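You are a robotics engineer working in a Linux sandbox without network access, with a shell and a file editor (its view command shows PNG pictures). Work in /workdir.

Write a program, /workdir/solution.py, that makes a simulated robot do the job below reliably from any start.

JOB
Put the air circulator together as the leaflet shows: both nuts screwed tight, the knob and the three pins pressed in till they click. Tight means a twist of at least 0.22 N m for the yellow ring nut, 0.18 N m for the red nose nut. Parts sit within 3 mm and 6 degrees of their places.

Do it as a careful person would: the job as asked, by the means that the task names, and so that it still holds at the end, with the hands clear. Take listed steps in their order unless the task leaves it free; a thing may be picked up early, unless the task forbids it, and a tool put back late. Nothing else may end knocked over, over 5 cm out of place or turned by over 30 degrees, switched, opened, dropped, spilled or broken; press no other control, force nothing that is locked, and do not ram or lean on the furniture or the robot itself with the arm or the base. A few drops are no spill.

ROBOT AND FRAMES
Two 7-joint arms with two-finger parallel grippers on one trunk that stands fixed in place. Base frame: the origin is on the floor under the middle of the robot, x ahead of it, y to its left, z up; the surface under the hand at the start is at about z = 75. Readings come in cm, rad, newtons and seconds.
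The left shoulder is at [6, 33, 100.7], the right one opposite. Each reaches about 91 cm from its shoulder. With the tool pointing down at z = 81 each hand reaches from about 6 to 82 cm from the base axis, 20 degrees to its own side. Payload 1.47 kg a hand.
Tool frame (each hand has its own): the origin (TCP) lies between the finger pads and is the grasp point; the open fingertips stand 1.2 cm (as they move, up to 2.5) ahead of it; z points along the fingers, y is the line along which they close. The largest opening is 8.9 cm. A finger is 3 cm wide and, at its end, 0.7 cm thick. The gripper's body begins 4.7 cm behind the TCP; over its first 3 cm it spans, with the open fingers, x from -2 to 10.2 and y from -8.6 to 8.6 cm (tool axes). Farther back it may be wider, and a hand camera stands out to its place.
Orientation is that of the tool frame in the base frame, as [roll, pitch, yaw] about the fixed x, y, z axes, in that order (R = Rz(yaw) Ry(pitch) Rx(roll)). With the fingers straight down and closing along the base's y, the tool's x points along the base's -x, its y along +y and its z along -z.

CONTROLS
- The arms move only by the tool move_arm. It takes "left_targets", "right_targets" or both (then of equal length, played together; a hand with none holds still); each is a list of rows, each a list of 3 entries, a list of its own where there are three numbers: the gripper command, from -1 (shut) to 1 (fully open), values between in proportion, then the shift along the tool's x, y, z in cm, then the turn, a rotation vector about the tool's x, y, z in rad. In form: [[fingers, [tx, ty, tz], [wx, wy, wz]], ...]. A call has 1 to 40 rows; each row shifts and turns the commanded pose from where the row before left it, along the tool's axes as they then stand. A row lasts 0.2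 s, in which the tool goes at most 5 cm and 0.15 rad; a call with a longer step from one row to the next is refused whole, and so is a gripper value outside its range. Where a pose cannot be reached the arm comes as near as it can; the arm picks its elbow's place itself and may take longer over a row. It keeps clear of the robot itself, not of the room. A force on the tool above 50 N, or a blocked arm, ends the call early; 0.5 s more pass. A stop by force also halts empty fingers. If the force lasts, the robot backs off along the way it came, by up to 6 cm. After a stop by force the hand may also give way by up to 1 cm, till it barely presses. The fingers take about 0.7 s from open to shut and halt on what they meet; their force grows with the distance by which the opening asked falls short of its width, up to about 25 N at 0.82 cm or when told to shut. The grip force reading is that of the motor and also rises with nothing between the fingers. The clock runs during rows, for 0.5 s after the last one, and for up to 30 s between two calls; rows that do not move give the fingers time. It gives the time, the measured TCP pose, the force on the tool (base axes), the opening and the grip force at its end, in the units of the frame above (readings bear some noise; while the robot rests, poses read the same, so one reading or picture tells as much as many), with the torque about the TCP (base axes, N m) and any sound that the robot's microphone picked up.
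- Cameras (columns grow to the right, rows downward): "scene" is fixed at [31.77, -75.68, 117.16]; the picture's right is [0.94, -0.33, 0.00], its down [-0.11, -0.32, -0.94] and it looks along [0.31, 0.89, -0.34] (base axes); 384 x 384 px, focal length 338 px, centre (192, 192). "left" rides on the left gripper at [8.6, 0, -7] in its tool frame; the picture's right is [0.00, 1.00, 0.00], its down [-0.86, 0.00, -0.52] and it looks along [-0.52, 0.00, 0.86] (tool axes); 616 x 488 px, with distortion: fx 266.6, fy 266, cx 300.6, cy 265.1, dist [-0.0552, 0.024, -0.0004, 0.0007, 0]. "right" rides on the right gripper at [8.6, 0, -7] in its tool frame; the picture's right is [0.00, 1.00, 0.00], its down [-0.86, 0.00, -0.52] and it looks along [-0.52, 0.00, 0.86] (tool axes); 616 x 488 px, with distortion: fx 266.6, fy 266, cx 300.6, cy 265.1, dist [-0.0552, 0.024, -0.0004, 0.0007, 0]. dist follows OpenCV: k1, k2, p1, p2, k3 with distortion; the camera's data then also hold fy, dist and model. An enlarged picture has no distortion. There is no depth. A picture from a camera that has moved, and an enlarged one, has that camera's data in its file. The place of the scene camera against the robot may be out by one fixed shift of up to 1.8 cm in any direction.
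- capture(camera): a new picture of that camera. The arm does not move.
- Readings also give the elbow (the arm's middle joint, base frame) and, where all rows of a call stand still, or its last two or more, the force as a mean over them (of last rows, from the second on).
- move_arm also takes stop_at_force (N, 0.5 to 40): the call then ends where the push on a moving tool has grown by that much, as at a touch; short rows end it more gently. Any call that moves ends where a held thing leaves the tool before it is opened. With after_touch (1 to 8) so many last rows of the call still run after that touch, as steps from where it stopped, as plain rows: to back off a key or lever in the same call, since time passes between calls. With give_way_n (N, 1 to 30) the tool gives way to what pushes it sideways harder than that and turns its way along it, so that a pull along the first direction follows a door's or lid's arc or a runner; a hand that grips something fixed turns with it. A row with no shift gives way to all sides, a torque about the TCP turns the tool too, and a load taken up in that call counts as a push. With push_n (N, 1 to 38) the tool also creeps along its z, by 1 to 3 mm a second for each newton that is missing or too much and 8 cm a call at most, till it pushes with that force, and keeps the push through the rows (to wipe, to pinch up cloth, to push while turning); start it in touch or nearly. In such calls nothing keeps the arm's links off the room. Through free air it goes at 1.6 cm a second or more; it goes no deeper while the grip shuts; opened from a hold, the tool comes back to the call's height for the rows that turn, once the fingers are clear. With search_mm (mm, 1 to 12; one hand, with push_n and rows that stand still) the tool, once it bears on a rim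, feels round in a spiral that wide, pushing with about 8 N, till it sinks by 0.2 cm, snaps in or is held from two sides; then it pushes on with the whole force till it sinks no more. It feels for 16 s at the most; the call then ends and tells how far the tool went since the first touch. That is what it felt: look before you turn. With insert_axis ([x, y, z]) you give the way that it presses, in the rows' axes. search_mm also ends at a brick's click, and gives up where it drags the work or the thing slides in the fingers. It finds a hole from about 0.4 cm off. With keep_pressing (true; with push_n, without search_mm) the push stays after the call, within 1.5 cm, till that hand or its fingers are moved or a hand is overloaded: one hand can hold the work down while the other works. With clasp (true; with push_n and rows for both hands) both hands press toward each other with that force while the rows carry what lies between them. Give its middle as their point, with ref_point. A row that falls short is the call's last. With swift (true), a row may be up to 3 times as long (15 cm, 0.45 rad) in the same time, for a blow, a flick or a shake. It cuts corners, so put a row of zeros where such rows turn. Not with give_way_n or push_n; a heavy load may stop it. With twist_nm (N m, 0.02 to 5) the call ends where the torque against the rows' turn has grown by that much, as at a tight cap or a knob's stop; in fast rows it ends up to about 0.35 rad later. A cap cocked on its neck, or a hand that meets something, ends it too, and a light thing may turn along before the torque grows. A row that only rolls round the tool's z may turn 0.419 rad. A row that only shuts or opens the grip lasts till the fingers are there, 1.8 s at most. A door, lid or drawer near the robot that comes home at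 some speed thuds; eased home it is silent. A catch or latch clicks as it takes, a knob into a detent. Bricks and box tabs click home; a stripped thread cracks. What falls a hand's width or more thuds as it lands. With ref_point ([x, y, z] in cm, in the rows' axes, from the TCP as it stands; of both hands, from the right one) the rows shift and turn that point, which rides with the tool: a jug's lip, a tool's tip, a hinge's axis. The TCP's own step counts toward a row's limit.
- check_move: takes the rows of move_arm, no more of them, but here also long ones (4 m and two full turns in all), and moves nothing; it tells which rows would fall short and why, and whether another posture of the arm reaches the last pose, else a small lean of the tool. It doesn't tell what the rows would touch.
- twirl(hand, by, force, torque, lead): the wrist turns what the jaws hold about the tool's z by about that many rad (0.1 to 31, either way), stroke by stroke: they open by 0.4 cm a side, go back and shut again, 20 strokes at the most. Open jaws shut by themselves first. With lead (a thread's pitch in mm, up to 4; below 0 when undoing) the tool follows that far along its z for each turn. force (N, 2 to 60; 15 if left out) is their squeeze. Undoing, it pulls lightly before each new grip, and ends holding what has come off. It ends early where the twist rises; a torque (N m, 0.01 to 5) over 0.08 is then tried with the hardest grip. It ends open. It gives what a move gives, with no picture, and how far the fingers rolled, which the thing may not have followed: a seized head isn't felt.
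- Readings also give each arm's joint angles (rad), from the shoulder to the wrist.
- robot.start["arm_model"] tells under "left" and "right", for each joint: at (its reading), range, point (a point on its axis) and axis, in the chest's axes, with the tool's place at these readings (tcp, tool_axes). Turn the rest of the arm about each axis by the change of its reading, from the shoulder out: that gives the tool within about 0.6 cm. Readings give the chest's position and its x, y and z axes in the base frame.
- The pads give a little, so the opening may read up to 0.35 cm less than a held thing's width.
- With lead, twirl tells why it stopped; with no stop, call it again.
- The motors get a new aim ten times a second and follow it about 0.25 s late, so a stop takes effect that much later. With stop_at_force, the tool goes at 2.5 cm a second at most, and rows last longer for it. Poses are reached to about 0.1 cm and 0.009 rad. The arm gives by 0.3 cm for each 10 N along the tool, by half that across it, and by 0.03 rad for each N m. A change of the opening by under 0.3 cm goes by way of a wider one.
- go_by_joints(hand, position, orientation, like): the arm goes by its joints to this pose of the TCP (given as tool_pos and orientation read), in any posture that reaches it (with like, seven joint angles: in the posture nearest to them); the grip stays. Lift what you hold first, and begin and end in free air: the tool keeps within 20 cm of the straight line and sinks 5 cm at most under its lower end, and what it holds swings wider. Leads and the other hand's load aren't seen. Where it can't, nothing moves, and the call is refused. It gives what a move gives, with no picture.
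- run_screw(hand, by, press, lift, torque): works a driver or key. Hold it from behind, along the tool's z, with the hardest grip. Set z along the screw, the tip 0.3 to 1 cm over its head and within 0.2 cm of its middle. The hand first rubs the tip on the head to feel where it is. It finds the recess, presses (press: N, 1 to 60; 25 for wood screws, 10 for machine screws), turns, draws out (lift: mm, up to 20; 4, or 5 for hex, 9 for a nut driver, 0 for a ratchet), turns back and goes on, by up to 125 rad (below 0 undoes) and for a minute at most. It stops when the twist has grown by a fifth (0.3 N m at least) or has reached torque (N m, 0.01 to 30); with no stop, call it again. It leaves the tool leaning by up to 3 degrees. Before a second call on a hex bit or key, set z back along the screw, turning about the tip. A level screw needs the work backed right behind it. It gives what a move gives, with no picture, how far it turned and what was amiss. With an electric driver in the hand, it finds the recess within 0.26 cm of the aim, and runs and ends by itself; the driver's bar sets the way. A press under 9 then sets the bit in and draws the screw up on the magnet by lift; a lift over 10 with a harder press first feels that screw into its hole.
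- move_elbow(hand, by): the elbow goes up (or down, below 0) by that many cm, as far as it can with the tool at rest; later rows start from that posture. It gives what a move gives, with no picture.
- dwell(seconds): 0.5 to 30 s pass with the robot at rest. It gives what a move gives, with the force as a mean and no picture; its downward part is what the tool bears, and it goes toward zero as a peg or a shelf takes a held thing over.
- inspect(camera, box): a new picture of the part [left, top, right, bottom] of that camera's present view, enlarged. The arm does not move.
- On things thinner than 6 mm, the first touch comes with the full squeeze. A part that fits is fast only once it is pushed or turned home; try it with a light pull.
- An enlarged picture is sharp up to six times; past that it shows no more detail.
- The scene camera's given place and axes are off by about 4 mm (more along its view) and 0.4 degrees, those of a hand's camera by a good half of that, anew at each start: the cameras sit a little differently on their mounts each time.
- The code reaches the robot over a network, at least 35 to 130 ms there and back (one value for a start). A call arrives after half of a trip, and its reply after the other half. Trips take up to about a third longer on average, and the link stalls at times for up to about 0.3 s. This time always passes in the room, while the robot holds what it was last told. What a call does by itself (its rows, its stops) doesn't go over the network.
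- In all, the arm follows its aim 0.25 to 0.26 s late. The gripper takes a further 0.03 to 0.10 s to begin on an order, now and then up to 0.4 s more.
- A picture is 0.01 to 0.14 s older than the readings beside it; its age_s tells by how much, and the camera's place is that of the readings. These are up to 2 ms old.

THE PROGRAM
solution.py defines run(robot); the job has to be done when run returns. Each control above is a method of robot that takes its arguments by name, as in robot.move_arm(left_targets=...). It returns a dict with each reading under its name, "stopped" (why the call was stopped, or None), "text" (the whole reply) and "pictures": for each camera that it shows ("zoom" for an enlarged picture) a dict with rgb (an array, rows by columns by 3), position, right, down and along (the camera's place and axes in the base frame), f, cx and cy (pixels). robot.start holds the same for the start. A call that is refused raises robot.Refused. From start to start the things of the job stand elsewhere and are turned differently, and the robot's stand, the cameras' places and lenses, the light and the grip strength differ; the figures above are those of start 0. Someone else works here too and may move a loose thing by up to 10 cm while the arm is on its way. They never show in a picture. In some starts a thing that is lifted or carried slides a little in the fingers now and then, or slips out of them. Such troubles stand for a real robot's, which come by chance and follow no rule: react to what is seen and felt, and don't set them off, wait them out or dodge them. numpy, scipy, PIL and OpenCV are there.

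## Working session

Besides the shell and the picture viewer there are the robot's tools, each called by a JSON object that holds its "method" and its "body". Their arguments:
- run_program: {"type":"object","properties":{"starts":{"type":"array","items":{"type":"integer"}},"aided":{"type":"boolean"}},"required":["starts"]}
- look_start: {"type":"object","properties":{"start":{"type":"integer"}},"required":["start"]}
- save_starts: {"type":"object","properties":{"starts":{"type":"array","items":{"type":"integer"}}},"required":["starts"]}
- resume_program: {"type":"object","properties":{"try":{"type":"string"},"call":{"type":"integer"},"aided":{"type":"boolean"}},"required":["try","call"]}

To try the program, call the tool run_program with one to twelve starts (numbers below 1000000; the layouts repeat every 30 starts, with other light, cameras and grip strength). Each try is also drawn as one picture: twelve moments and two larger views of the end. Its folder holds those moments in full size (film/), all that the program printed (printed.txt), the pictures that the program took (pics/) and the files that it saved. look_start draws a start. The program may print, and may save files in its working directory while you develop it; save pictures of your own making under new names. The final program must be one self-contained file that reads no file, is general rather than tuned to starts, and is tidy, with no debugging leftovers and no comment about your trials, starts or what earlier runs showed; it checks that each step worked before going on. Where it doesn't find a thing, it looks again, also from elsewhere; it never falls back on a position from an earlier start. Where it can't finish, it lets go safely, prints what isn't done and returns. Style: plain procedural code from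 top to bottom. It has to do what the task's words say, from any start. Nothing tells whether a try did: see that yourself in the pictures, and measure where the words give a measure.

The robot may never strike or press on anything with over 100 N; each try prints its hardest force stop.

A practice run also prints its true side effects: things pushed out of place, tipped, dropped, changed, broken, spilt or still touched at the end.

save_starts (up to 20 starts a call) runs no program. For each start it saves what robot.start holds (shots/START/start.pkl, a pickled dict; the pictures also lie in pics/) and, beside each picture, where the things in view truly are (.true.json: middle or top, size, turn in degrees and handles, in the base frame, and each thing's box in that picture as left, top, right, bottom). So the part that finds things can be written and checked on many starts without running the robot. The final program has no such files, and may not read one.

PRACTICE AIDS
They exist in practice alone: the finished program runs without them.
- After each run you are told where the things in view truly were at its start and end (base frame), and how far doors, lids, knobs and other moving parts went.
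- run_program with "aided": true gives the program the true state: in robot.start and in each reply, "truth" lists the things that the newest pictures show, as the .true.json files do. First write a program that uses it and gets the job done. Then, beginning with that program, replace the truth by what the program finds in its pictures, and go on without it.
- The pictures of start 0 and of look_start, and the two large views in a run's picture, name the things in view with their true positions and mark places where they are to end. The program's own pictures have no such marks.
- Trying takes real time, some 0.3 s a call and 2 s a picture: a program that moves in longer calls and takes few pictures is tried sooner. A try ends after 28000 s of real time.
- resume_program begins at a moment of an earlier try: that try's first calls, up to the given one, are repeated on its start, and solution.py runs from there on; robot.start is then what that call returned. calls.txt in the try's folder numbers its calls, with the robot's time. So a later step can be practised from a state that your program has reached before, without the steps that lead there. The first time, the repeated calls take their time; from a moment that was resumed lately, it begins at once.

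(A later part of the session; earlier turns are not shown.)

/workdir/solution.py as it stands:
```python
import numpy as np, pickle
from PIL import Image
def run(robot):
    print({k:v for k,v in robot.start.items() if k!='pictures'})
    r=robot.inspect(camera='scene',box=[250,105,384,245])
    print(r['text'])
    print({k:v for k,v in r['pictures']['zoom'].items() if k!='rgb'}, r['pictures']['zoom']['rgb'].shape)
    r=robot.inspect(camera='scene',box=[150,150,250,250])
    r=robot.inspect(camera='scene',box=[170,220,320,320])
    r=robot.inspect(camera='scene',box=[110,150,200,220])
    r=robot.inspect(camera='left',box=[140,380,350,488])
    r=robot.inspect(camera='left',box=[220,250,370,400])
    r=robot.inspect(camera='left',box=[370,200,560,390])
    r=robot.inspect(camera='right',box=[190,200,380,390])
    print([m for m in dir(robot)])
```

View /workdir/pics/m_left.png

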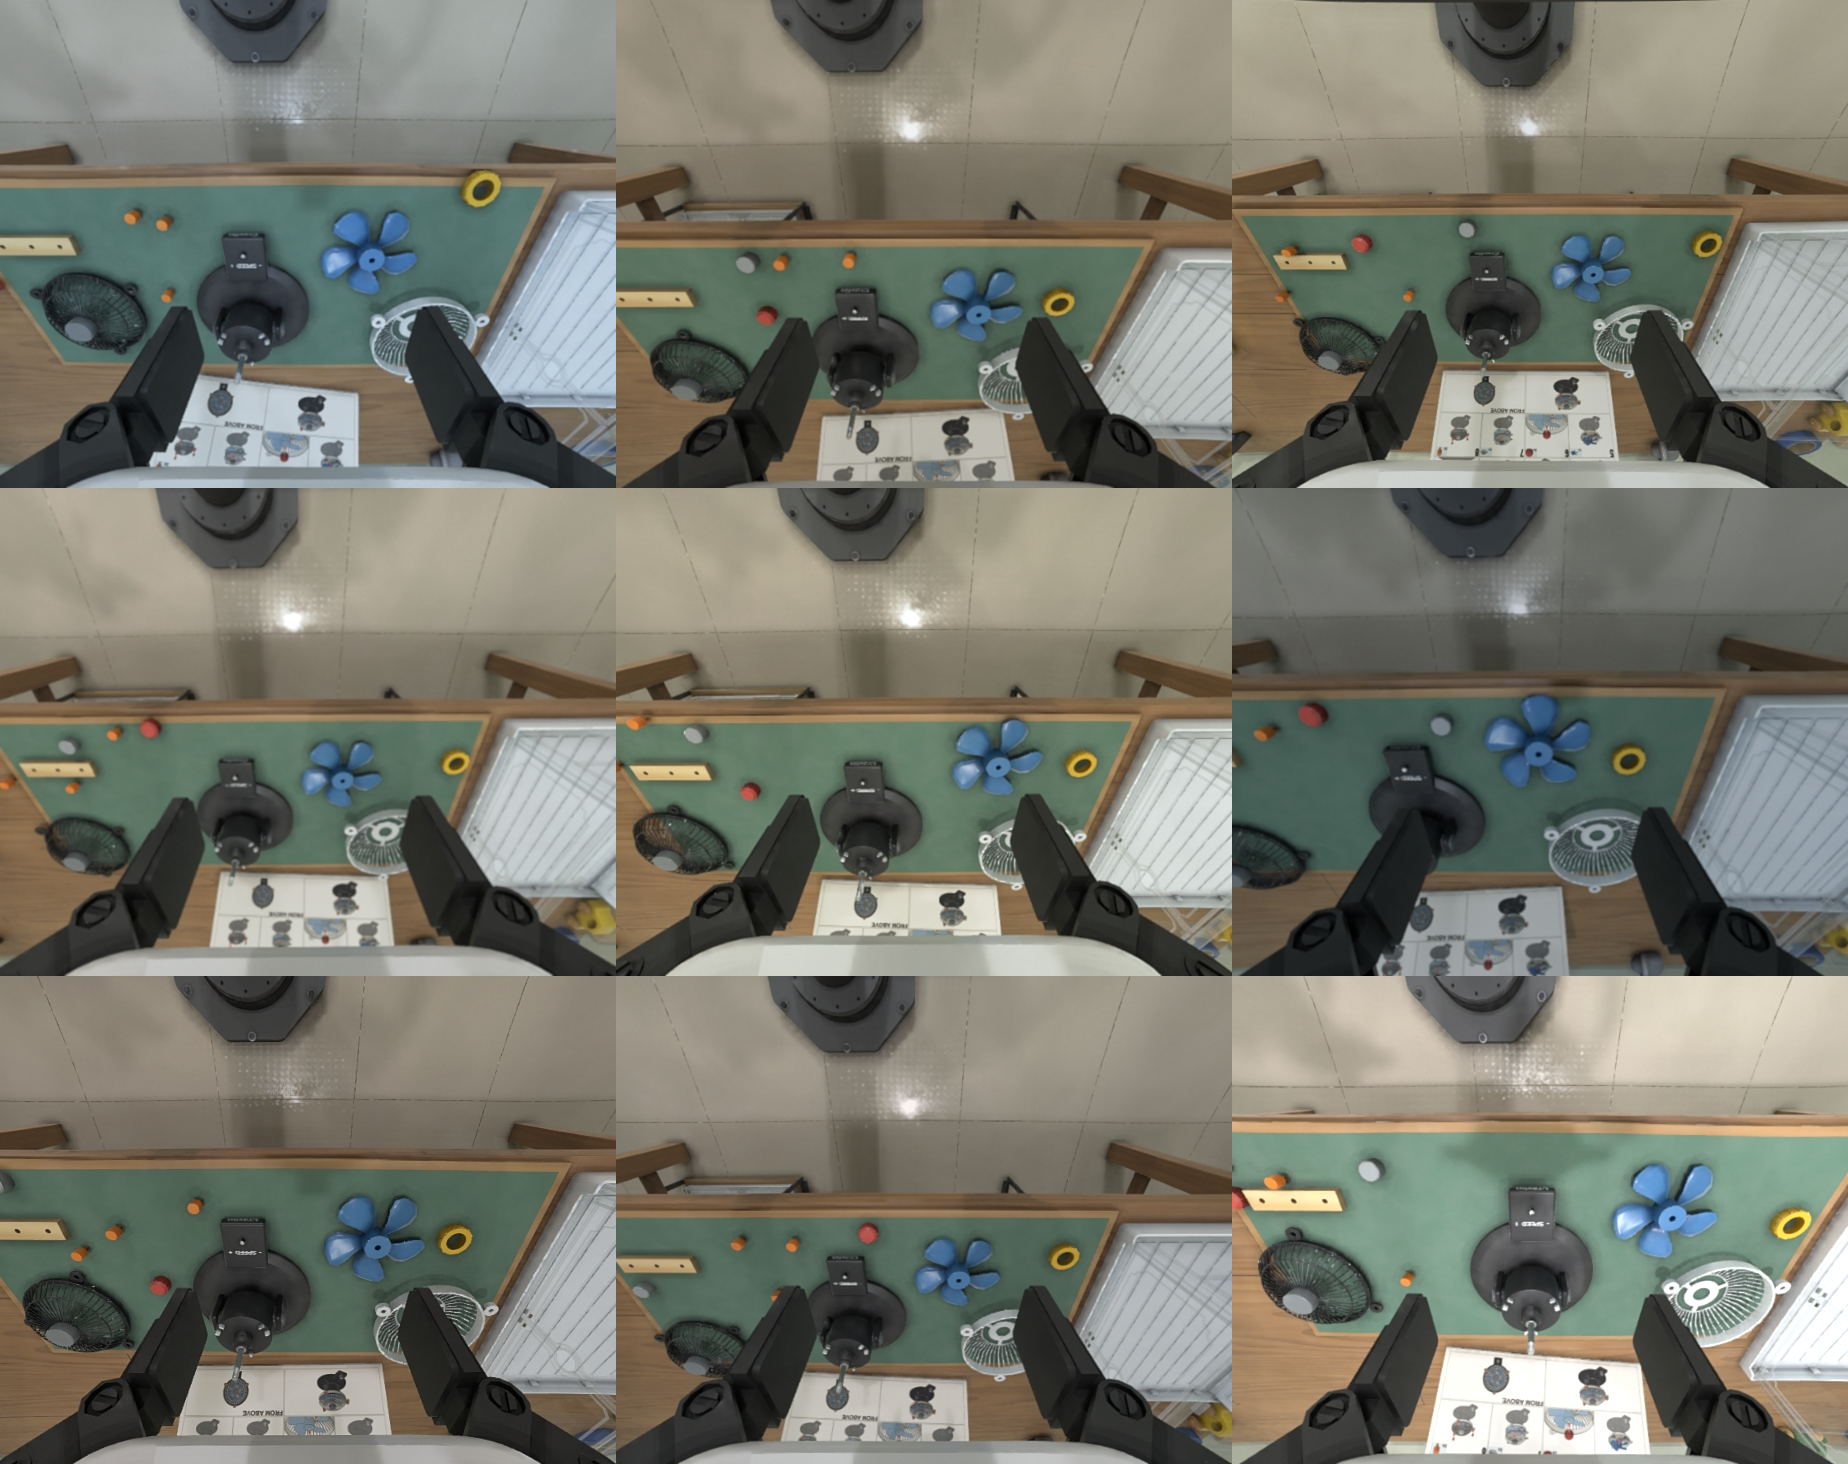

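View /workdir/pics/m_scene.png

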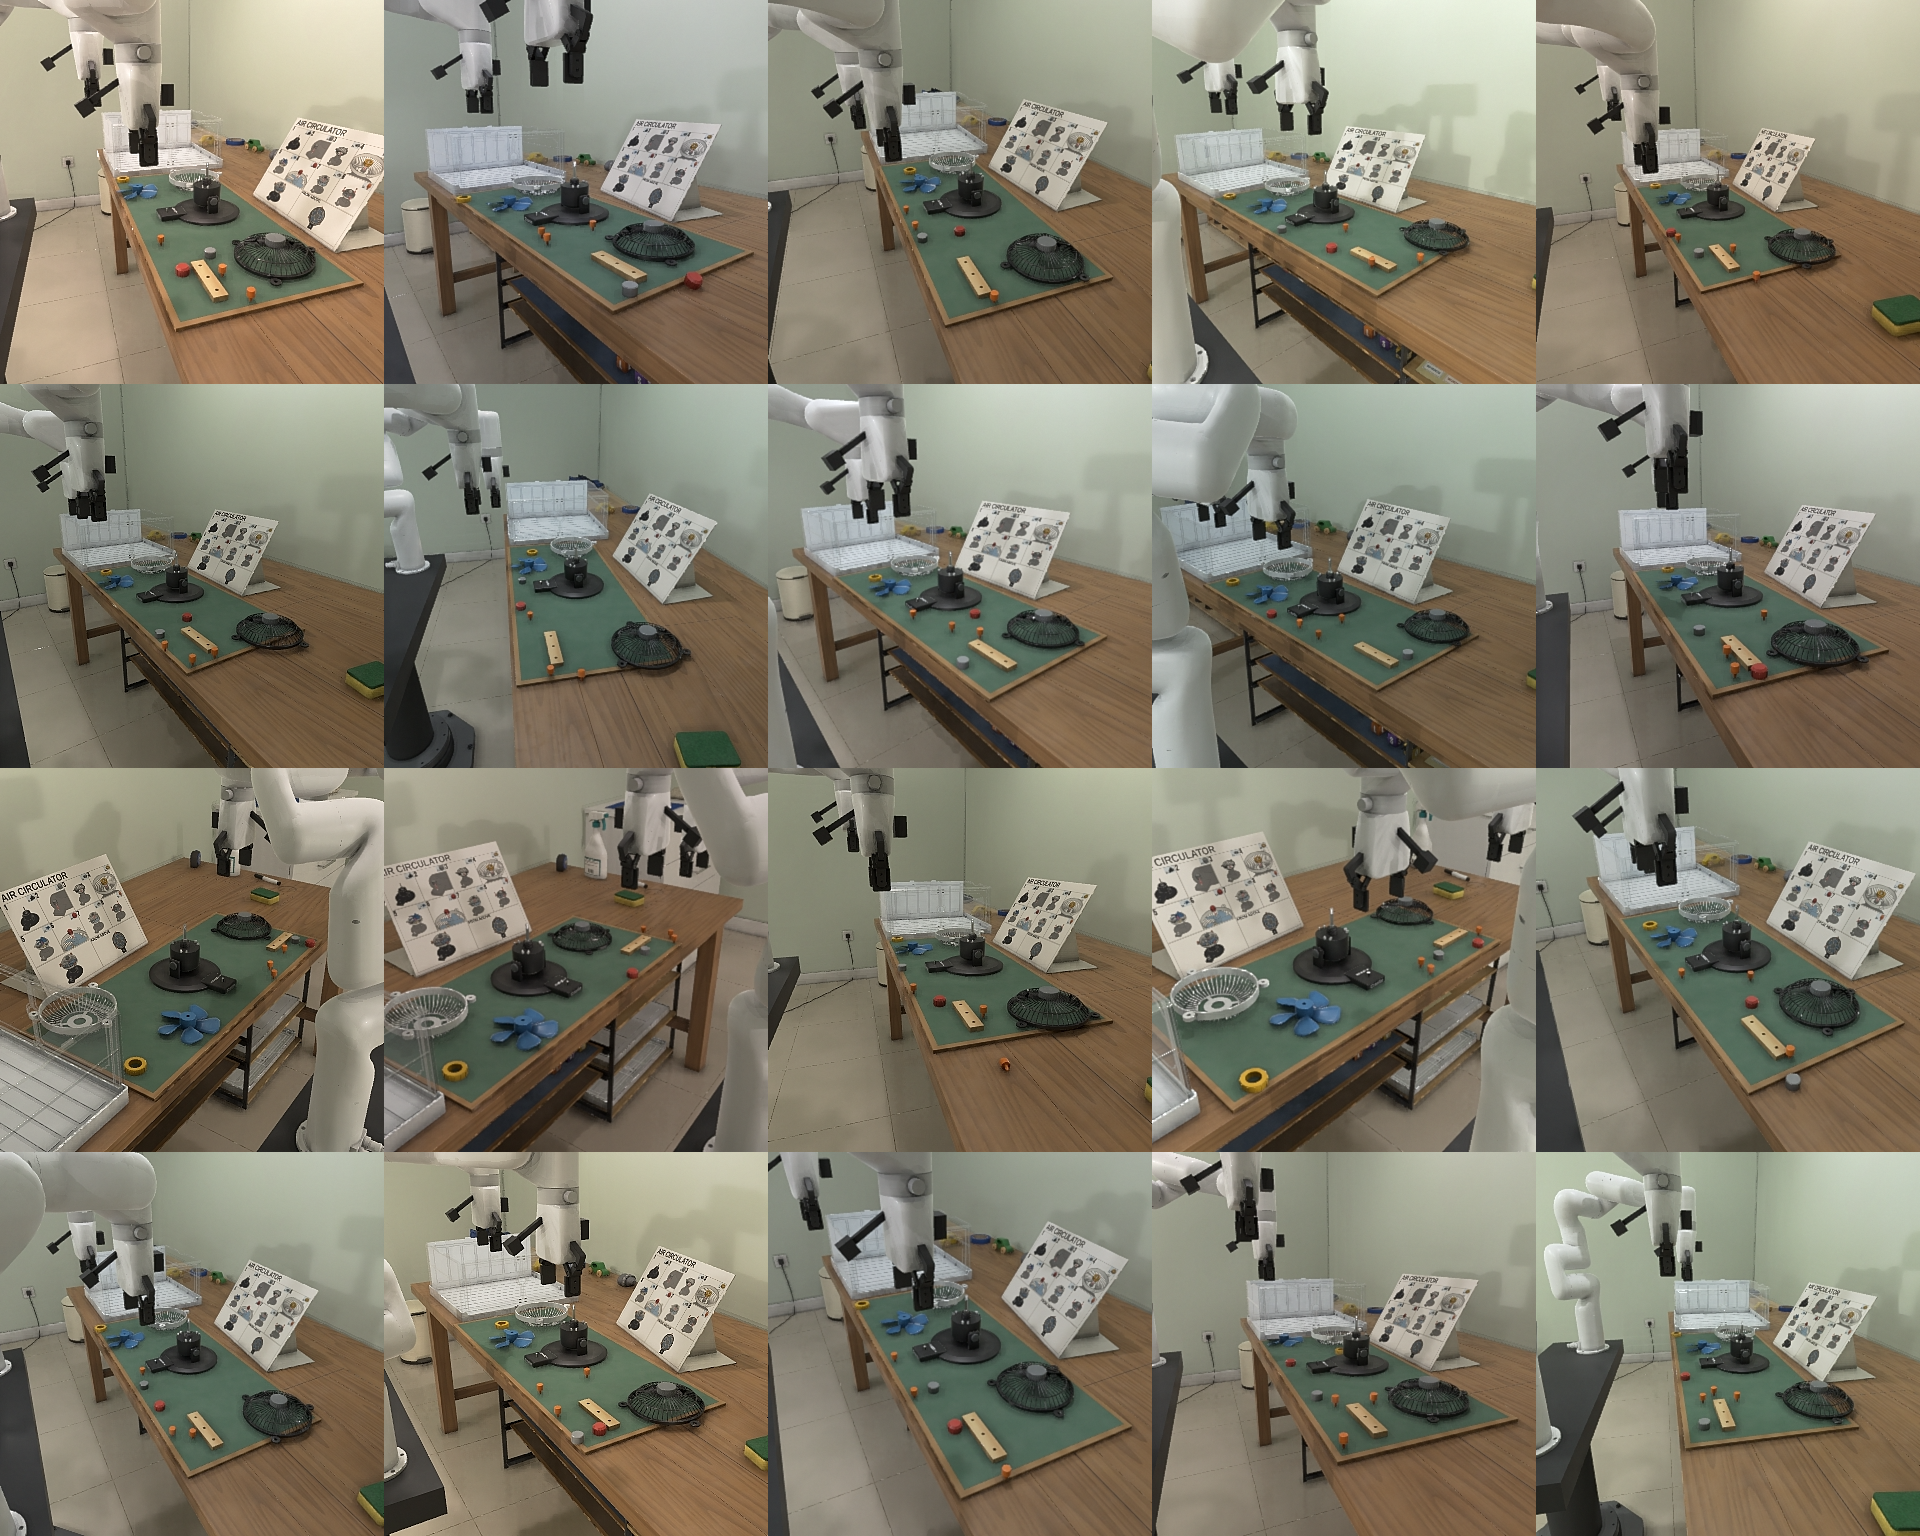

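```bash
cd /workdir; cat > tr.py <<'EOF'
import json,pickle,sys,numpy as np
for s in range(20):
    d={}
    for c in ['scene','left','right']:
        for t in json.load(open(f'shots/{s}/pics/000_{c}.true.json'))['things']:
            k=(t['name'],tuple(t['centre']))
            if k not in d: d[k]=t
    o=[]
    for k in sorted(d):
        t=d[k]; n=t['name'].split()[0]
        if 'size' not in t: o.append(str({a:b for a,b in t.items() if a!='box'})); continue
        c=t['centre']
        x=f"{n}({c[0]},{c[1]}"
        if n in('black','white','blue','air'): x+=f",y{t['yaw']:.0f}"
        if t['tilt'] or (t['foot_top_z'][0]!=75.9 and n!='green'): x+=f" T{t['tilt']} {t['foot_top_z']}"
        o.append(x+')')
    print(s,' '.join(o))
EOF
python3 tr.py; python3 -c "
import pickle
for s in range(20):
    st=pickle.load(open(f'shots/{s}/start.pkl','rb'))
    p=st['pictures']; print(s,[(c,p[c]['f'],p[c]['cx'],p[c]['cy']) for c in p], st['left_joint angles'][6],st['right_joint angles'][6])
" | head -8; python3 -c "import cv2,scipy,numpy;print(cv2.__version__,scipy.__version__,numpy.__version__)"; pip list 2>/dev/null
```

```text
0 air(64.6,11.0,y-90) black(72.5,-19.0,y-90) blue(50.9,34.2,y-71) green(64.0,11.0) grey(58.2,-13.4) orange(48.8,-4.8) orange(57.5,-21.7) orange(59.2,-30.7) red(50.1,-18.0) white(72.3,34.2,y-88) yellow(47.8,49.5)
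1 air(64.6,6.0,y-90) black(69.2,-23.2,y-86) blue(55.8,25.0,y-90) green(64.0,6.0) grey(49.6,-35.7) orange(49.0,-9.3) orange(50.0,-5.0) orange(63.0,-7.9) red(61.6,-39.3 T21 [74.9, 78.0]) white(72.5,36.0,y-90) yellow(45.4,39.2)
2 air(69.6,11.0,y-90) black(76.6,-22.3,y85) blue(60.8,30.0,y-90) green(69.0,11.0) grey(52.3,-4.2) orange(51.4,11.1) orange(51.8,1.3) orange(60.1,-30.9) red(62.6,-4.5) white(77.5,41.0,y-90) yellow(59.9,43.2)
3 air(64.6,1.0,y-90) black(78.2,-36.1,y-107) blue(55.8,20.0,y-90) grey(47.4,-1.9) orange(51.3,-34.7) orange(61.2,-15.1) orange(61.6,-41.2) red(50.2,-21.4) white(72.5,31.0,y-90) yellow(50.4,40.2)
4 air(69.6,11.0,y-90) black(80.2,-27.1,y150) blue(60.8,30.0,y-90) grey(54.0,-18.1) orange(51.3,-8.4) orange(62.2,-34.0 T0 [75.0, 77.6]) orange(62.6,-20.8) red(50.8,-2.6) white(77.5,41.0,y-90) yellow(58.1,50.7)
5 air(69.6,11.0,y-90) black(78.5,-29.0,y-45) blue(56.5,32.8,y68) green(69.0,11.0) grey(51.6,-14.9) orange(49.2,-22.3) orange(51.7,-31.1) orange(57.8,-31.4) red(63.3,-10.1) white(77.5,41.0,y-90) yellow(57.7,47.4)
6 air(64.6,1.0,y-90) {'name': 'base tier door frame', 'centre': [69.5, 48.7, 84.6], 'handles': [[69.5, 48.7, 96.3]], 'moves': 'turns', 'axis': [1.0, 0.0, 0.0], 'pivot': [69.5, 48.7, 76.8], 'now': 90.0, 'shut_open': [0.0, 90.0]} {'name': 'base tier front snap bead', 'centre': [69.5, 48.9, 96.7], 'moves': 'slides', 'axis': [0.0, 0.0, -1.0], 'now': 0.0, 'shut_open': [0.0, 0.4]} {'name': 'base tier left door', 'centre': [58.6, 48.7, 87.1], 'handles': [[67.9, 48.5, 87.1]], 'moves': 'turns', 'axis': [0.0, 0.0, -1.0], 'pivot': [48.2, 48.7, 79.0], 'now': 0.0, 'shut_open': [0.0, 150.0]} black(78.6,-36.9,y-117) blue(52.0,20.1,y89) green(64.0,1.0) grey(48.7,7.0) orange(49.4,-17.7) orange(52.0,-41.7) orange(58.9,-43.5 T23 [74.6, 77.9]) red(47.1,-10.6) white(72.5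,31.0,y-90) yellow(54.6,33.4)
7 air(64.1,6.8,y-90) {'name': 'base tier left door', 'centre': [58.6, 53.7, 87.1], 'handles': [[67.9, 53.5, 87.1]], 'moves': 'turns', 'axis': [0.0, 0.0, -1.0], 'pivot': [48.2, 53.7, 79.0], 'now': 0.0, 'shut_open': [0.0, 150.0]} black(71.8,-26.9,y-171) blue(55.4,25.9,y-90) green(63.5,6.8) grey(46.0,-25.5) orange(49.2,0.9) orange(53.3,-11.7) orange(56.9,-18.5) red(63.9,-8.3) white(72.2,36.8,y-90) yellow(55.0,38.0)
8 air(69.6,11.0,y-90) black(83.5,-23.1,y-81) blue(60.8,30.0,y-90) green(69.0,11.0) grey(64.8,-28.1) orange(54.0,-5.7) orange(54.2,3.2) orange(65.2,-2.4) red(52.6,15.3) white(77.5,41.0,y-90) yellow(57.2,47.9)
9 air(59.3,15.7,y-90) black(63.3,-21.2,y88) blue(50.7,34.8,y-90) green(58.7,15.7) grey(44.3,-5.3) orange(44.0,-25.1) orange(45.5,-18.2) orange(61.9,-4.4) red(48.3,-26.2) white(67.4,45.7,y-90) yellow(52.2,54.1)
10 air(59.2,-0.5,y-90) black(63.5,-38.0,y-164) blue(46.9,19.1,y-171) green(58.6,-0.5) grey(45.2,-37.6) orange(40.3,-12.8) orange(43.6,-16.8) orange(44.8,-28.6) red(40.4,-38.2) white(68.0,32.7,y84) yellow(47.1,38.4)
11 air(69.6,6.0,y-90) black(75.5,-21.8,y-74) blue(57.6,25.9,y-92) grey(54.7,-24.9) orange(50.9,-36.1) orange(54.4,-41.0 T0 [75.0, 77.6]) orange(62.7,-38.9 T0 [75.0, 77.6]) red(50.7,-10.5) white(77.5,36.0,y-90) yellow(58.6,44.6)
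12 air(69.6,11.0,y-90) black(77.3,-24.3,y-2) blue(57.5,35.6,y-91) grey(50.1,13.9) orange(50.2,-6.0) orange(59.7,-41.1 T90 [74.7, 76.9]) orange(62.5,-23.4) red(55.0,-14.2) white(77.5,41.0,y-90) yellow(53.6,52.2)
13 air(64.2,4.5,y-90) black(74.6,-33.5,y-32) blue(55.4,23.5,y-90) green(63.6,4.5) grey(49.8,-17.6) orange(46.2,-8.9) orange(49.6,-37.1) orange(50.0,-10.2) red(46.2,-31.0) white(72.2,34.5,y-90) yellow(46.2,42.5)
14 air(63.6,11.0,y-90) black(71.7,-19.0,y-90) blue(54.8,29.9,y-90) green(63.0,11.0) grey(51.5,-34.8 T0 [75.0, 76.7]) orange(47.6,7.1) orange(54.5,-29.7) orange(62.4,-2.6) red(57.1,-11.7) white(71.4,41.0,y-90) yellow(50.6,41.9)
15 air(64.6,6.0,y-90) {'name': 'base tier left door', 'centre': [63.3, 52.8, 87.1], 'handles': [[72.7, 52.7, 87.1]], 'moves': 'turns', 'axis': [0.0, 0.0, -1.0], 'pivot': [53.0, 52.8, 79.0], 'now': 0.0, 'shut_open': [0.0, 150.0]} black(75.3,-31.3,y-102) blue(52.2,29.9,y-98) green(64.0,6.0) grey(47.4,-2.6) orange(46.3,-25.3) orange(49.4,4.0) orange(50.3,-28.3) red(47.7,-13.9) white(72.5,36.0,y-90) yellow(46.1,43.9)
16 air(64.0,-8.2,y-90) black(69.7,-47.1,y180) blue(55.1,10.7,y-90) green(63.4,-8.2) grey(44.4,-48.1) orange(45.4,-37.5) orange(46.9,-25.2) orange(61.6,-23.6) red(50.1,-47.6) white(71.7,21.8,y-90) yellow(56.8,24.3)
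17 air(64.6,11.0,y-90) black(72.7,-14.7,y175) blue(55.8,30.0,y-90) grey(51.0,-4.0) orange(46.0,-4.7) orange(46.5,11.6) orange(52.9,-32.8) red(50.0,-17.9) white(72.5,41.0,y-90) yellow(46.8,48.6)
18 air(64.6,1.0,y-90) {'name': 'base tier left door', 'centre': [58.6, 48.7, 87.1], 'handles': [[67.9, 48.5, 87.1]], 'moves': 'turns', 'axis': [0.0, 0.0, -1.0], 'pivot': [48.2, 48.7, 79.0], 'now': 0.0, 'shut_open': [0.0, 150.0]} black(72.5,-29.0,y-90) blue(53.4,37.8,y-94) green(64.0,1.0) grey(48.5,-18.2) orange(46.4,-39.7) orange(51.0,-23.6) orange(59.4,-25.7) red(48.7,8.8) white(72.5,31.0,y-90) yellow(68.3,15.5)
19 air(59.6,1.0,y-90) {'name': 'base tier front snap bead', 'centre': [64.8, 48.7, 96.7], 'moves': 'slides', 'axis': [0.0, 0.0, -1.0], 'now': 0.0, 'shut_open': [0.0, 0.4]} {'name': 'base tier left door', 'centre': [53.9, 48.8, 87.1], 'handles': [[63.2, 48.4, 87.1]], 'moves': 'turns', 'axis': [0.0, 0.0, -1.0], 'pivot': [43.5, 49.1, 79.0], 'now': 0.0, 'shut_open': [0.0, 150.0]} black(74.7,-31.7,y179) blue(50.8,20.0,y-90) green(59.0,1.0) grey(43.8,-36.5) orange(44.9,-25.2) orange(48.4,-21.7) orange(53.9,-26.1) red(41.5,-8.8) white(67.5,31.0,y-90) yellow(41.0,41.4)
0 [('scene', 337.8, 192.0, 192.0), ('right', 266.6, 300.6, 265.1), ('left', 266.6, 300.6, 265.1)] -2.421 -2.438
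1 [('scene', 353.0, 192.0, 192.0), ('right', 266.6, 300.6, 265.1), ('left', 266.6, 300.6, 265.1)] -2.48 -2.361
2 [('scene', 335.7, 192.0, 192.0), ('right', 266.6, 300.6, 265.1), ('left', 266.6, 300.6, 265.1)] -2.375 -2.609
3 [('scene', 331.3, 192.0, 192.0), ('right', 266.6, 300.6, 265.1), ('left', 266.6, 300.6, 265.1)] -2.459 -2.429
4 [('scene', 316.2, 192.0, 192.0), ('right', 266.6, 300.6, 265.1), ('left', 266.6, 300.6, 265.1)] -2.742 -2.416
5 [('scene', 323.8, 192.0, 192.0), ('right', 266.6, 300.6, 265.1), ('left', 266.6, 300.6, 265.1)] -2.705 -2.44
6 [('scene', 326.4, 192.0, 192.0), ('right', 266.6, 300.6, 265.1), ('left', 266.6, 300.6, 265.1)] -2.519 -2.456
7 [('scene', 348.1, 192.0, 192.0), ('right', 266.6, 300.6, 265.1), ('left', 266.6, 300.6, 265.1)] -2.655 -2.407
4.12.0 1.16.1 2.3.5
```

```bash
mkdir -p /workdir/dev; cd /workdir; cat > dev/lib0.py <<'EOF'
import numpy as np, pickle, time, os
from scipy.spatial.transform import Rotation as Rot
DOWN=np.array([[-1.,0,0],[0,1,0],[0,0,-1]])
S={}
def Rz(a): return Rot.from_euler('z',a).as_matrix()
def Ry(a): return Rot.from_euler('y',a).as_matrix()
def Rx(a): return Rot.from_euler('x',a).as_matrix()
def init(robot):
    S['robot']=robot; S['r']=robot.start; S['grip']={h:float(np.clip(robot.start[h+'_grip_width']/8.9*2-1,-1,1)) for h in('left','right')}
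def pose(h):
    r=S['r']; return np.array(r[h+'_tool_pos'],float),Rot.from_euler('xyz',r[h+'_orientation']).as_matrix()
def call(name,**k):
    t=time.time()
    r=getattr(S['robot'],name)(**k)
    if 'left_tool_pos' in r: S['r']=r
    S['dt']=time.time()-t
    return r
def rows_to(p0,R0,p1,R1,g,step=4.0,turn=0.14):
    w=Rot.from_matrix(R0.T@R1).as_rotvec()
    n=int(max(1,np.ceil(np.linalg.norm(p1-p0)/step),np.ceil(np.linalg.norm(w)/turn)))
    dR=Rot.from_rotvec(w/n).as_matrix(); R=R0; rows=[]
    for i in range(n):
        rows.append([float(g),(R.T@(p1-p0)/n).tolist(),(w/n).tolist()]); R=R@dR
    return rows
def brief(h,tag=''):
    r=S['r']; p,R=pose(h)
    extra=[l for l in r['text'].split('\n') if not l.startswith(('left_','right_','chest','t:'))]
    print(tag,h,'t',r['t'],'p',r[h+'_tool_pos'],'o',r[h+'_orientation'],'F',r[h+'_ft_force'],'T',r[h+'_ft_torque'],'w',r[h+'_grip_width'],'gf',r[h+'_grasp_force'],'stop',r['stopped'],extra,'dt %.1f'%S.get('dt',0))
def move(h,p=None,R=None,g=None,step=4.0,turn=0.14,hold=0,tag='',**k):
    p0,R0=pose(h)
    if p is None: p=p0
    if R is None: R=R0
    if g is None: g=S['grip'][h]
    S['grip'][h]=g
    rows=rows_to(p0,R0,np.array(p,float),R,g,step,turn)+[[float(g),[0,0,0],[0,0,0]]]*hold
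    while rows:
        r=call('move_arm',**{h+'_targets':rows[:40]},**k); rows=rows[40:]
        if r['stopped']: break
    brief(h,tag)
    return r
def W(w): return float(np.clip(w/8.9*2-1,-1,1))
def grip(h,g,tag='grip'):
    S['grip'][h]=g
    r=call('move_arm',**{h+'_targets':[[float(g),[0,0,0],[0,0,0]]]}); brief(h,tag); return r
def truth(name,r=None):
    return [t for t in (r or S['robot'].start)['truth'] if name in t['name']]
def project(pic,P):
    d=np.asarray(P,float)-pic['position']
    x=d@pic['right']/(d@pic['along']); y=d@pic['down']/(d@pic['along'])
    if 'dist' in pic:
        k1,k2,p1,p2,k3=pic['dist']; r2=x*x+y*y; s=1+k1*r2+k2*r2**2+k3*r2**3
        x,y=x*s+2*p1*x*y+p2*(r2+2*x*x),y*s+p1*(r2+2*y*y)+2*p2*x*y
    return np.stack([pic['f']*x+pic['cx'],pic.get('fy',pic['f'])*y+pic['cy']],-1)
def camof(h):
    p,R=pose(h)
    return dict(position=p+R@[8.6,0,-7],right=R@[0,1,0],down=R@[-.857,0,-.515],along=R@[-.515,0,.857],f=266.6,fy=266.,cx=300.6,cy=265.1,dist=[-0.0552,0.024,-0.0004,0.0007,0])
def zoom(h,P,rad):
    c=camof(h); u,v=project(c,P); s=266*rad/((np.array(P)-c['position'])@c['along'])
    box=[int(max(0,u-s*1.26)),int(max(0,v-s)),int(min(616,u+s*1.26)),int(min(488,v+s))]
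    return call('inspect',camera=h,box=box)
EOF
cat > dev/t1.py <<'EOF'
def run(robot):
    init(robot)
    print(os.getcwd(), os.listdir('.'))
    r=move('left',[70,16,108],Ry(-0.5)@DOWN)
    print(r['text']); print(r.keys(), r['pictures'].keys())
    call('capture',camera='left'); print(S['dt'])
    for P in [[95,7,88],[95,20,88],[100,7,95],[100,20,95],[90,7,81],[90,20,81]]:
        r=zoom('left',P,7); print(S['dt'])
    r=move('left',[55,11,100],DOWN)
    call('capture',camera='left')
    zoom('left',[67,11,86],6)
    zoom('left',[55,11,79],3)
    r=move('left',[64,11,98],Ry(0.35)@DOWN)
    call('capture',camera='left')
    zoom('left',[67,11,86],5)
    print(robot.check_move(left_targets=[[1,[-30,0,0],[0,0,0]]])['text'])
EOF
cat dev/lib0.py dev/t1.py > solution.py
```

```text
(no output)
```

{"method": "run_program", "body": {"starts": [0], "aided": true}}

```text
start 0: the program ran to its end; ended at 9 s after 16 calls; force stops 0; side effects: none; picture: runs/003_start0/film.png
truly, at the start (base frame, cm): air circulator base middle [64.6, 11.0, 83.6], turned -90.0 degrees; white rear guard middle [72.3, 34.2, 78.2], turned -88.0 degrees; blue impeller middle [50.9, 34.2, 77.4], turned -71.0 degrees; black front guard middle [72.5, -19.0, 78.6], turned -90.0 degrees; grey speed knob middle [58.2, -13.4, 76.8], turned -72.0 degrees; yellow ring nut middle [47.8, 49.5, 76.6], turned -73.0 degrees; red nose nut middle [50.1, -18.0, 76.9], turned -70.0 degrees; orange push pin middle [48.8, -4.8, 77.2], turned 164.0 degrees; orange push pin middle [59.2, -30.7, 77.2], turned -127.0 degrees; orange push pin middle [57.5, -21.7, 77.2], turned -142.0 degrees; green work board middle [64.0, 11.0, 76.0], turned -90.0 degrees
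truly, at the end (base frame, cm): air circulator base middle [64.6, 11.0, 83.6], turned -90.0 degrees; white rear guard middle [72.3, 34.2, 78.2], turned -88.0 degrees; blue impeller middle [50.9, 34.2, 77.4], turned -71.0 degrees; black front guard middle [72.5, -19.0, 78.6], turned -90.0 degrees; grey speed knob middle [58.2, -13.4, 76.8], turned -72.0 degrees; yellow ring nut middle [47.8, 49.5, 76.6], turned -73.0 degrees; red nose nut middle [50.1, -18.0, 76.9], turned -70.0 degrees; orange push pin middle [48.8, -4.8, 77.2], turned 164.0 degrees; orange push pin middle [59.2, -30.7, 77.2], turned -127.0 degrees; orange push pin middle [57.5, -21.7, 77.2], turned -142.0 degrees; green work board middle [64.0, 11.0, 76.0], turned -90.0 degrees; air circulator leaflet middle [97.8, 0.3, 88.3], turned -92.0 degrees
/workdir/runs/003_start0 ['.link', 'solution.py', 'printed.txt', 'pics']
 left t 3.1 p [70.1, 16.28, 108.18] o [-3.138, 0.501, -3.141] F [0.7, -0.6, -0.1] T [-0.01, -0.02, 0.0] w 8.88 gf 0.0 stop None ["left joints allow a turn about the tool's z of: [0.175, -6.283]"] dt 3.4
t: 3.1
left_tool_pos: [70.1, 16.28, 108.18]
left_orientation: [-3.138, 0.501, -3.141]
left_ft_force: [0.7, -0.6, -0.1]
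left_ft_torque: [-0.01, -0.02, 0.0]
left_grip_width: 8.88
left_grasp_force: 0.0
left_joint angles: [0.822, 0.326, -0.634, 1.552, 0.093, 0.836, -2.925]
left_elbow: [17.48, 25.09, 126.91]
right_tool_pos: [42.88, -17.44, 102.26]
right_orientation: [-3.142, 0.0, -3.141]
right_ft_force: [0.2, -0.5, 0.1]
right_ft_torque: [-0.02, -0.02, 0.01]
right_grip_width: 8.84
right_grasp_force: 0.1
right_joint angles: [1.435, -0.443, -0.873, 2.14, -0.347, 1.312, -2.438]
right_elbow: [8.81, -42.69, 128.75]
left joints allow a turn about the tool's z of: [0.175, -6.283]
chest position: [-0.0, 0.01, 100.7]
chest axes: [[1.0, 0.0, 0.0], [0.0, 1.0, 0.0], [0.0, 0.0, 1.0]]
dict_keys(['stopped', 'text', 't', 'left_tool_pos', 'left_orientation', 'left_ft_force', 'left_ft_torque', 'left_grip_width', 'left_grasp_force', 'left_joint angles', 'left_elbow', 'right_tool_pos', 'right_orientation', 'right_ft_force', 'right_ft_torque', 'right_grip_width', 'right_grasp_force', 'right_joint angles', 'right_elbow', "left joints allow a turn about the tool's z of", 'chest position', 'chest axes', 'truth', 'pictures']) dict_keys([])
1.7023606300354004
1.097733736038208
0.9434700012207031
0.9585700035095215
1.019906759262085
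1.0594160556793213
1.0609142780303955
 left t 6.0 p [54.85, 10.72, 100.02] o [3.14, 0.005, 3.141] F [0.1, -0.3, -0.1] T [0.02, 0.0, -0.01] w 8.88 gf 0.1 stop None ["left joints allow a turn about the tool's z of: [0.175, -6.283]"] dt 2.2
 left t 8.6 p [62.52, 11.02, 98.06] o [3.141, -0.302, -3.141] F [-0.4, -0.4, 0.6] T [0.03, -0.02, 0.0] w 8.88 gf 0.0 stop None ['left hand out of reach, approached as far as the arm can: row 3 (row 3: the arm is stretched; short by 1.5 cm and 0.052 rad)', "left joints allow a turn about the tool's z of: [0.175, -5.934]"] dt 2.5
left hand would fall short: row 1 (row 1: the arm is stretched; short by 29.5 cm and 0.0 rad; no clear posture reaches the last pose from here)
```

```bash
cd /workdir; ls runs/003_start0/pics/*.png; cat > dev/mont.py <<'EOF'
import sys
from PIL import Image
out=sys.argv[1]; cols=int(sys.argv[2]); rot=int(sys.argv[3]); fs=sys.argv[4:]
ims=[Image.open(f).convert('RGB').rotate(rot) for f in fs]
w=max(i.width for i in ims); h=max(i.height for i in ims)
W=Image.new('RGB',(w*cols,h*((len(ims)+cols-1)//cols)))
for k,i in enumerate(ims): W.paste(i,((k%cols)*w,(k//cols)*h))
W.save(out)
EOF
python3 dev/mont.py pics/m.png 3 180 $(ls runs/003_start0/pics/*zoom.png | head -6);  python3 dev/mont.py pics/m2.png 3 0 $(ls runs/003_start0/pics/*left.png | tail -3) $(ls runs/003_start0/pics/*zoom.png | tail -3)
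```

```text
runs/003_start0/pics/000_left.png
runs/003_start0/pics/000_right.png
runs/003_start0/pics/000_scene.png
runs/003_start0/pics/002_left.png
runs/003_start0/pics/003_zoom.png
runs/003_start0/pics/004_zoom.png
runs/003_start0/pics/005_zoom.png
runs/003_start0/pics/006_zoom.png
runs/003_start0/pics/007_zoom.png
runs/003_start0/pics/008_zoom.png
runs/003_start0/pics/011_left.png
runs/003_start0/pics/012_zoom.png
runs/003_start0/pics/013_zoom.png
runs/003_start0/pics/015_left.png
runs/003_start0/pics/016_zoom.png
```

View /workdir/pics/m.png

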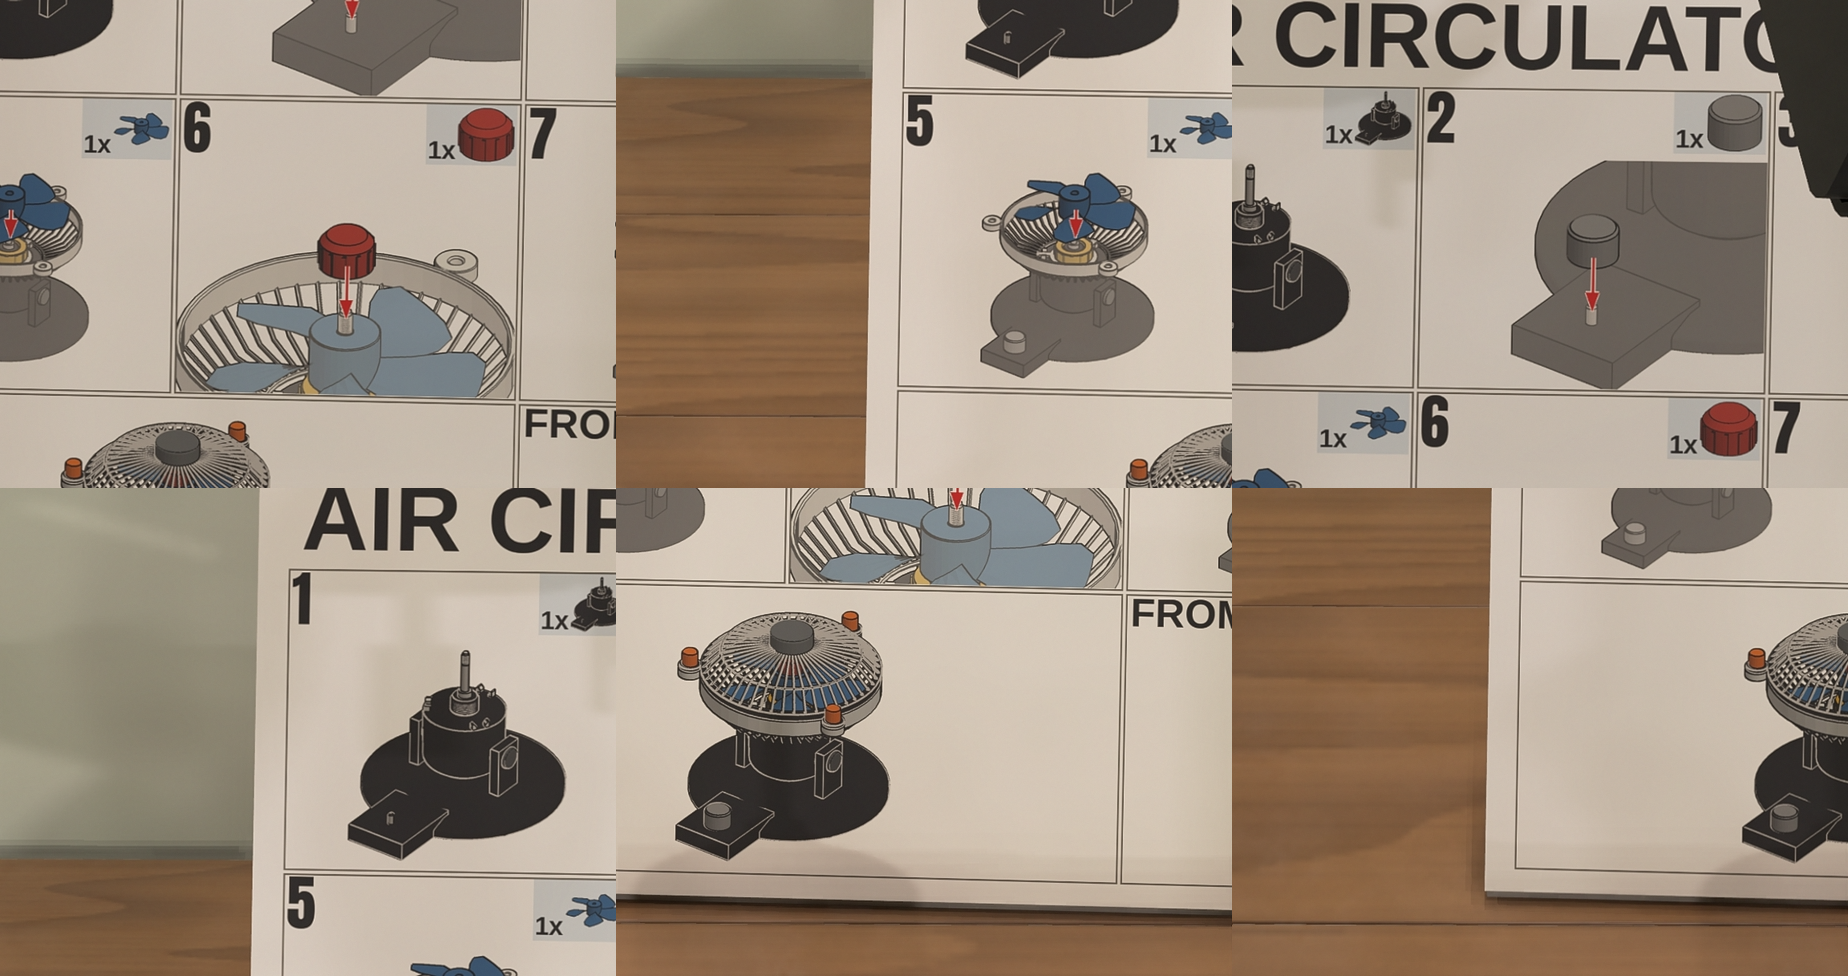

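View /workdir/pics/m2.png

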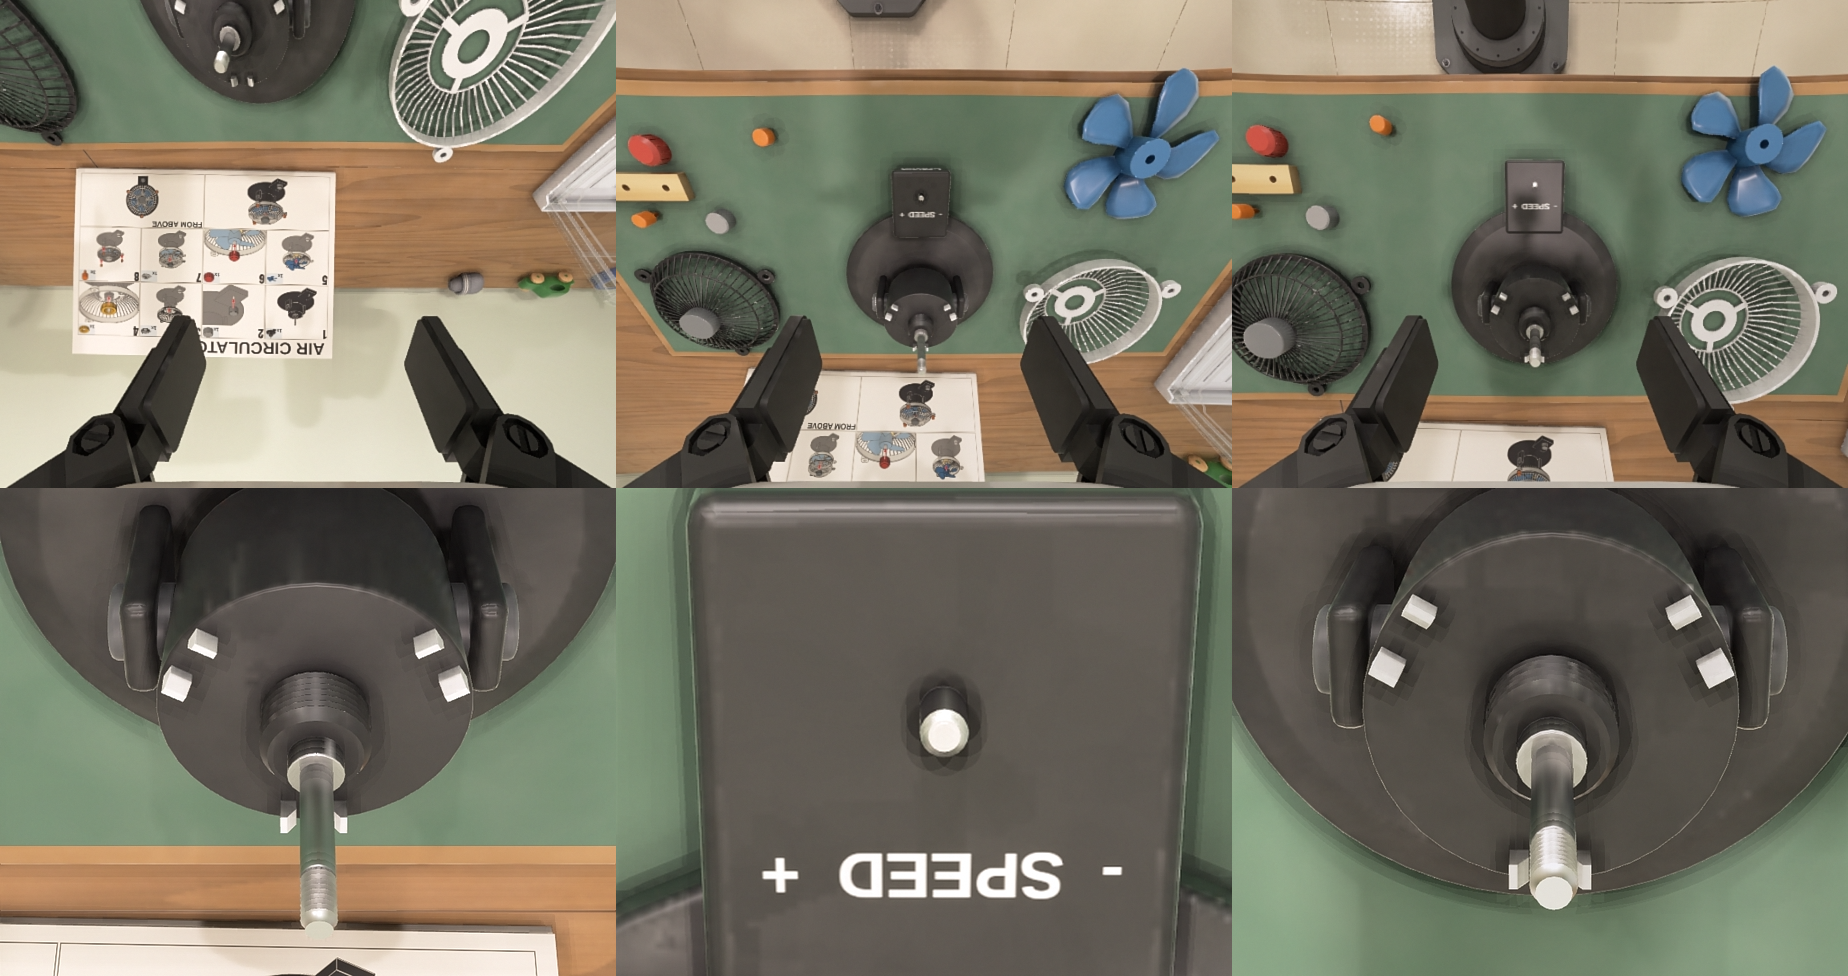

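```bash
cd /workdir; cat > dev/t1.py <<'EOF'
def run(robot):
    init(robot)
    r=move('right',[68,-12,108],Ry(-0.5)@DOWN)
    for P in [[101,-4,95],[101,-13,95],[96,-4,88],[96,-13,88],[91,-9,81]]:
        r=zoom('right',P,5.5)
    r=move('right',[66,-19,90],DOWN)
    call('capture',camera='right')
    zoom('right',[72.5,-19,78],11)
    r=move('right',[55,-18,85],DOWN)
    call('capture',camera='right')
    zoom('right',[58.2,-13.4,77],2.5)
    zoom('right',[50.1,-18,77],2.5)
    zoom('right',[57.5,-21.7,77],2.5)
    r=move('right',[45,-25,100],DOWN)
    r=move('left',[72,34,92],Ry(-0.15)@DOWN)
    call('capture',camera='left')
    zoom('left',[72.3,34.2,77],11)
    zoom('left',[72.3,34.2,76],5)
    r=move('left',[55,38,90],DOWN)
    call('capture',camera='left')
    zoom('left',[50.9,34.2,78],8)
    zoom('left',[50.9,34.2,78],2.5)
    r=move('left',[54,45,90],DOWN)
    zoom('left',[47.8,49.5,76.6],3)
    r=move('left',[45,11,97],DOWN)
    r=move('left',[52,11,90],Ry(-0.7)@DOWN)
    call('capture',camera='left')
    zoom('left',[67,11,88],4.5)
    zoom('left',[67,11,90.5],1.5)
    zoom('left',[67,11,85.5],2)
    zoom('left',[55,11,78.5],2)
EOF
cat dev/lib0.py dev/t1.py > solution.py
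```

```text
(no output)
```

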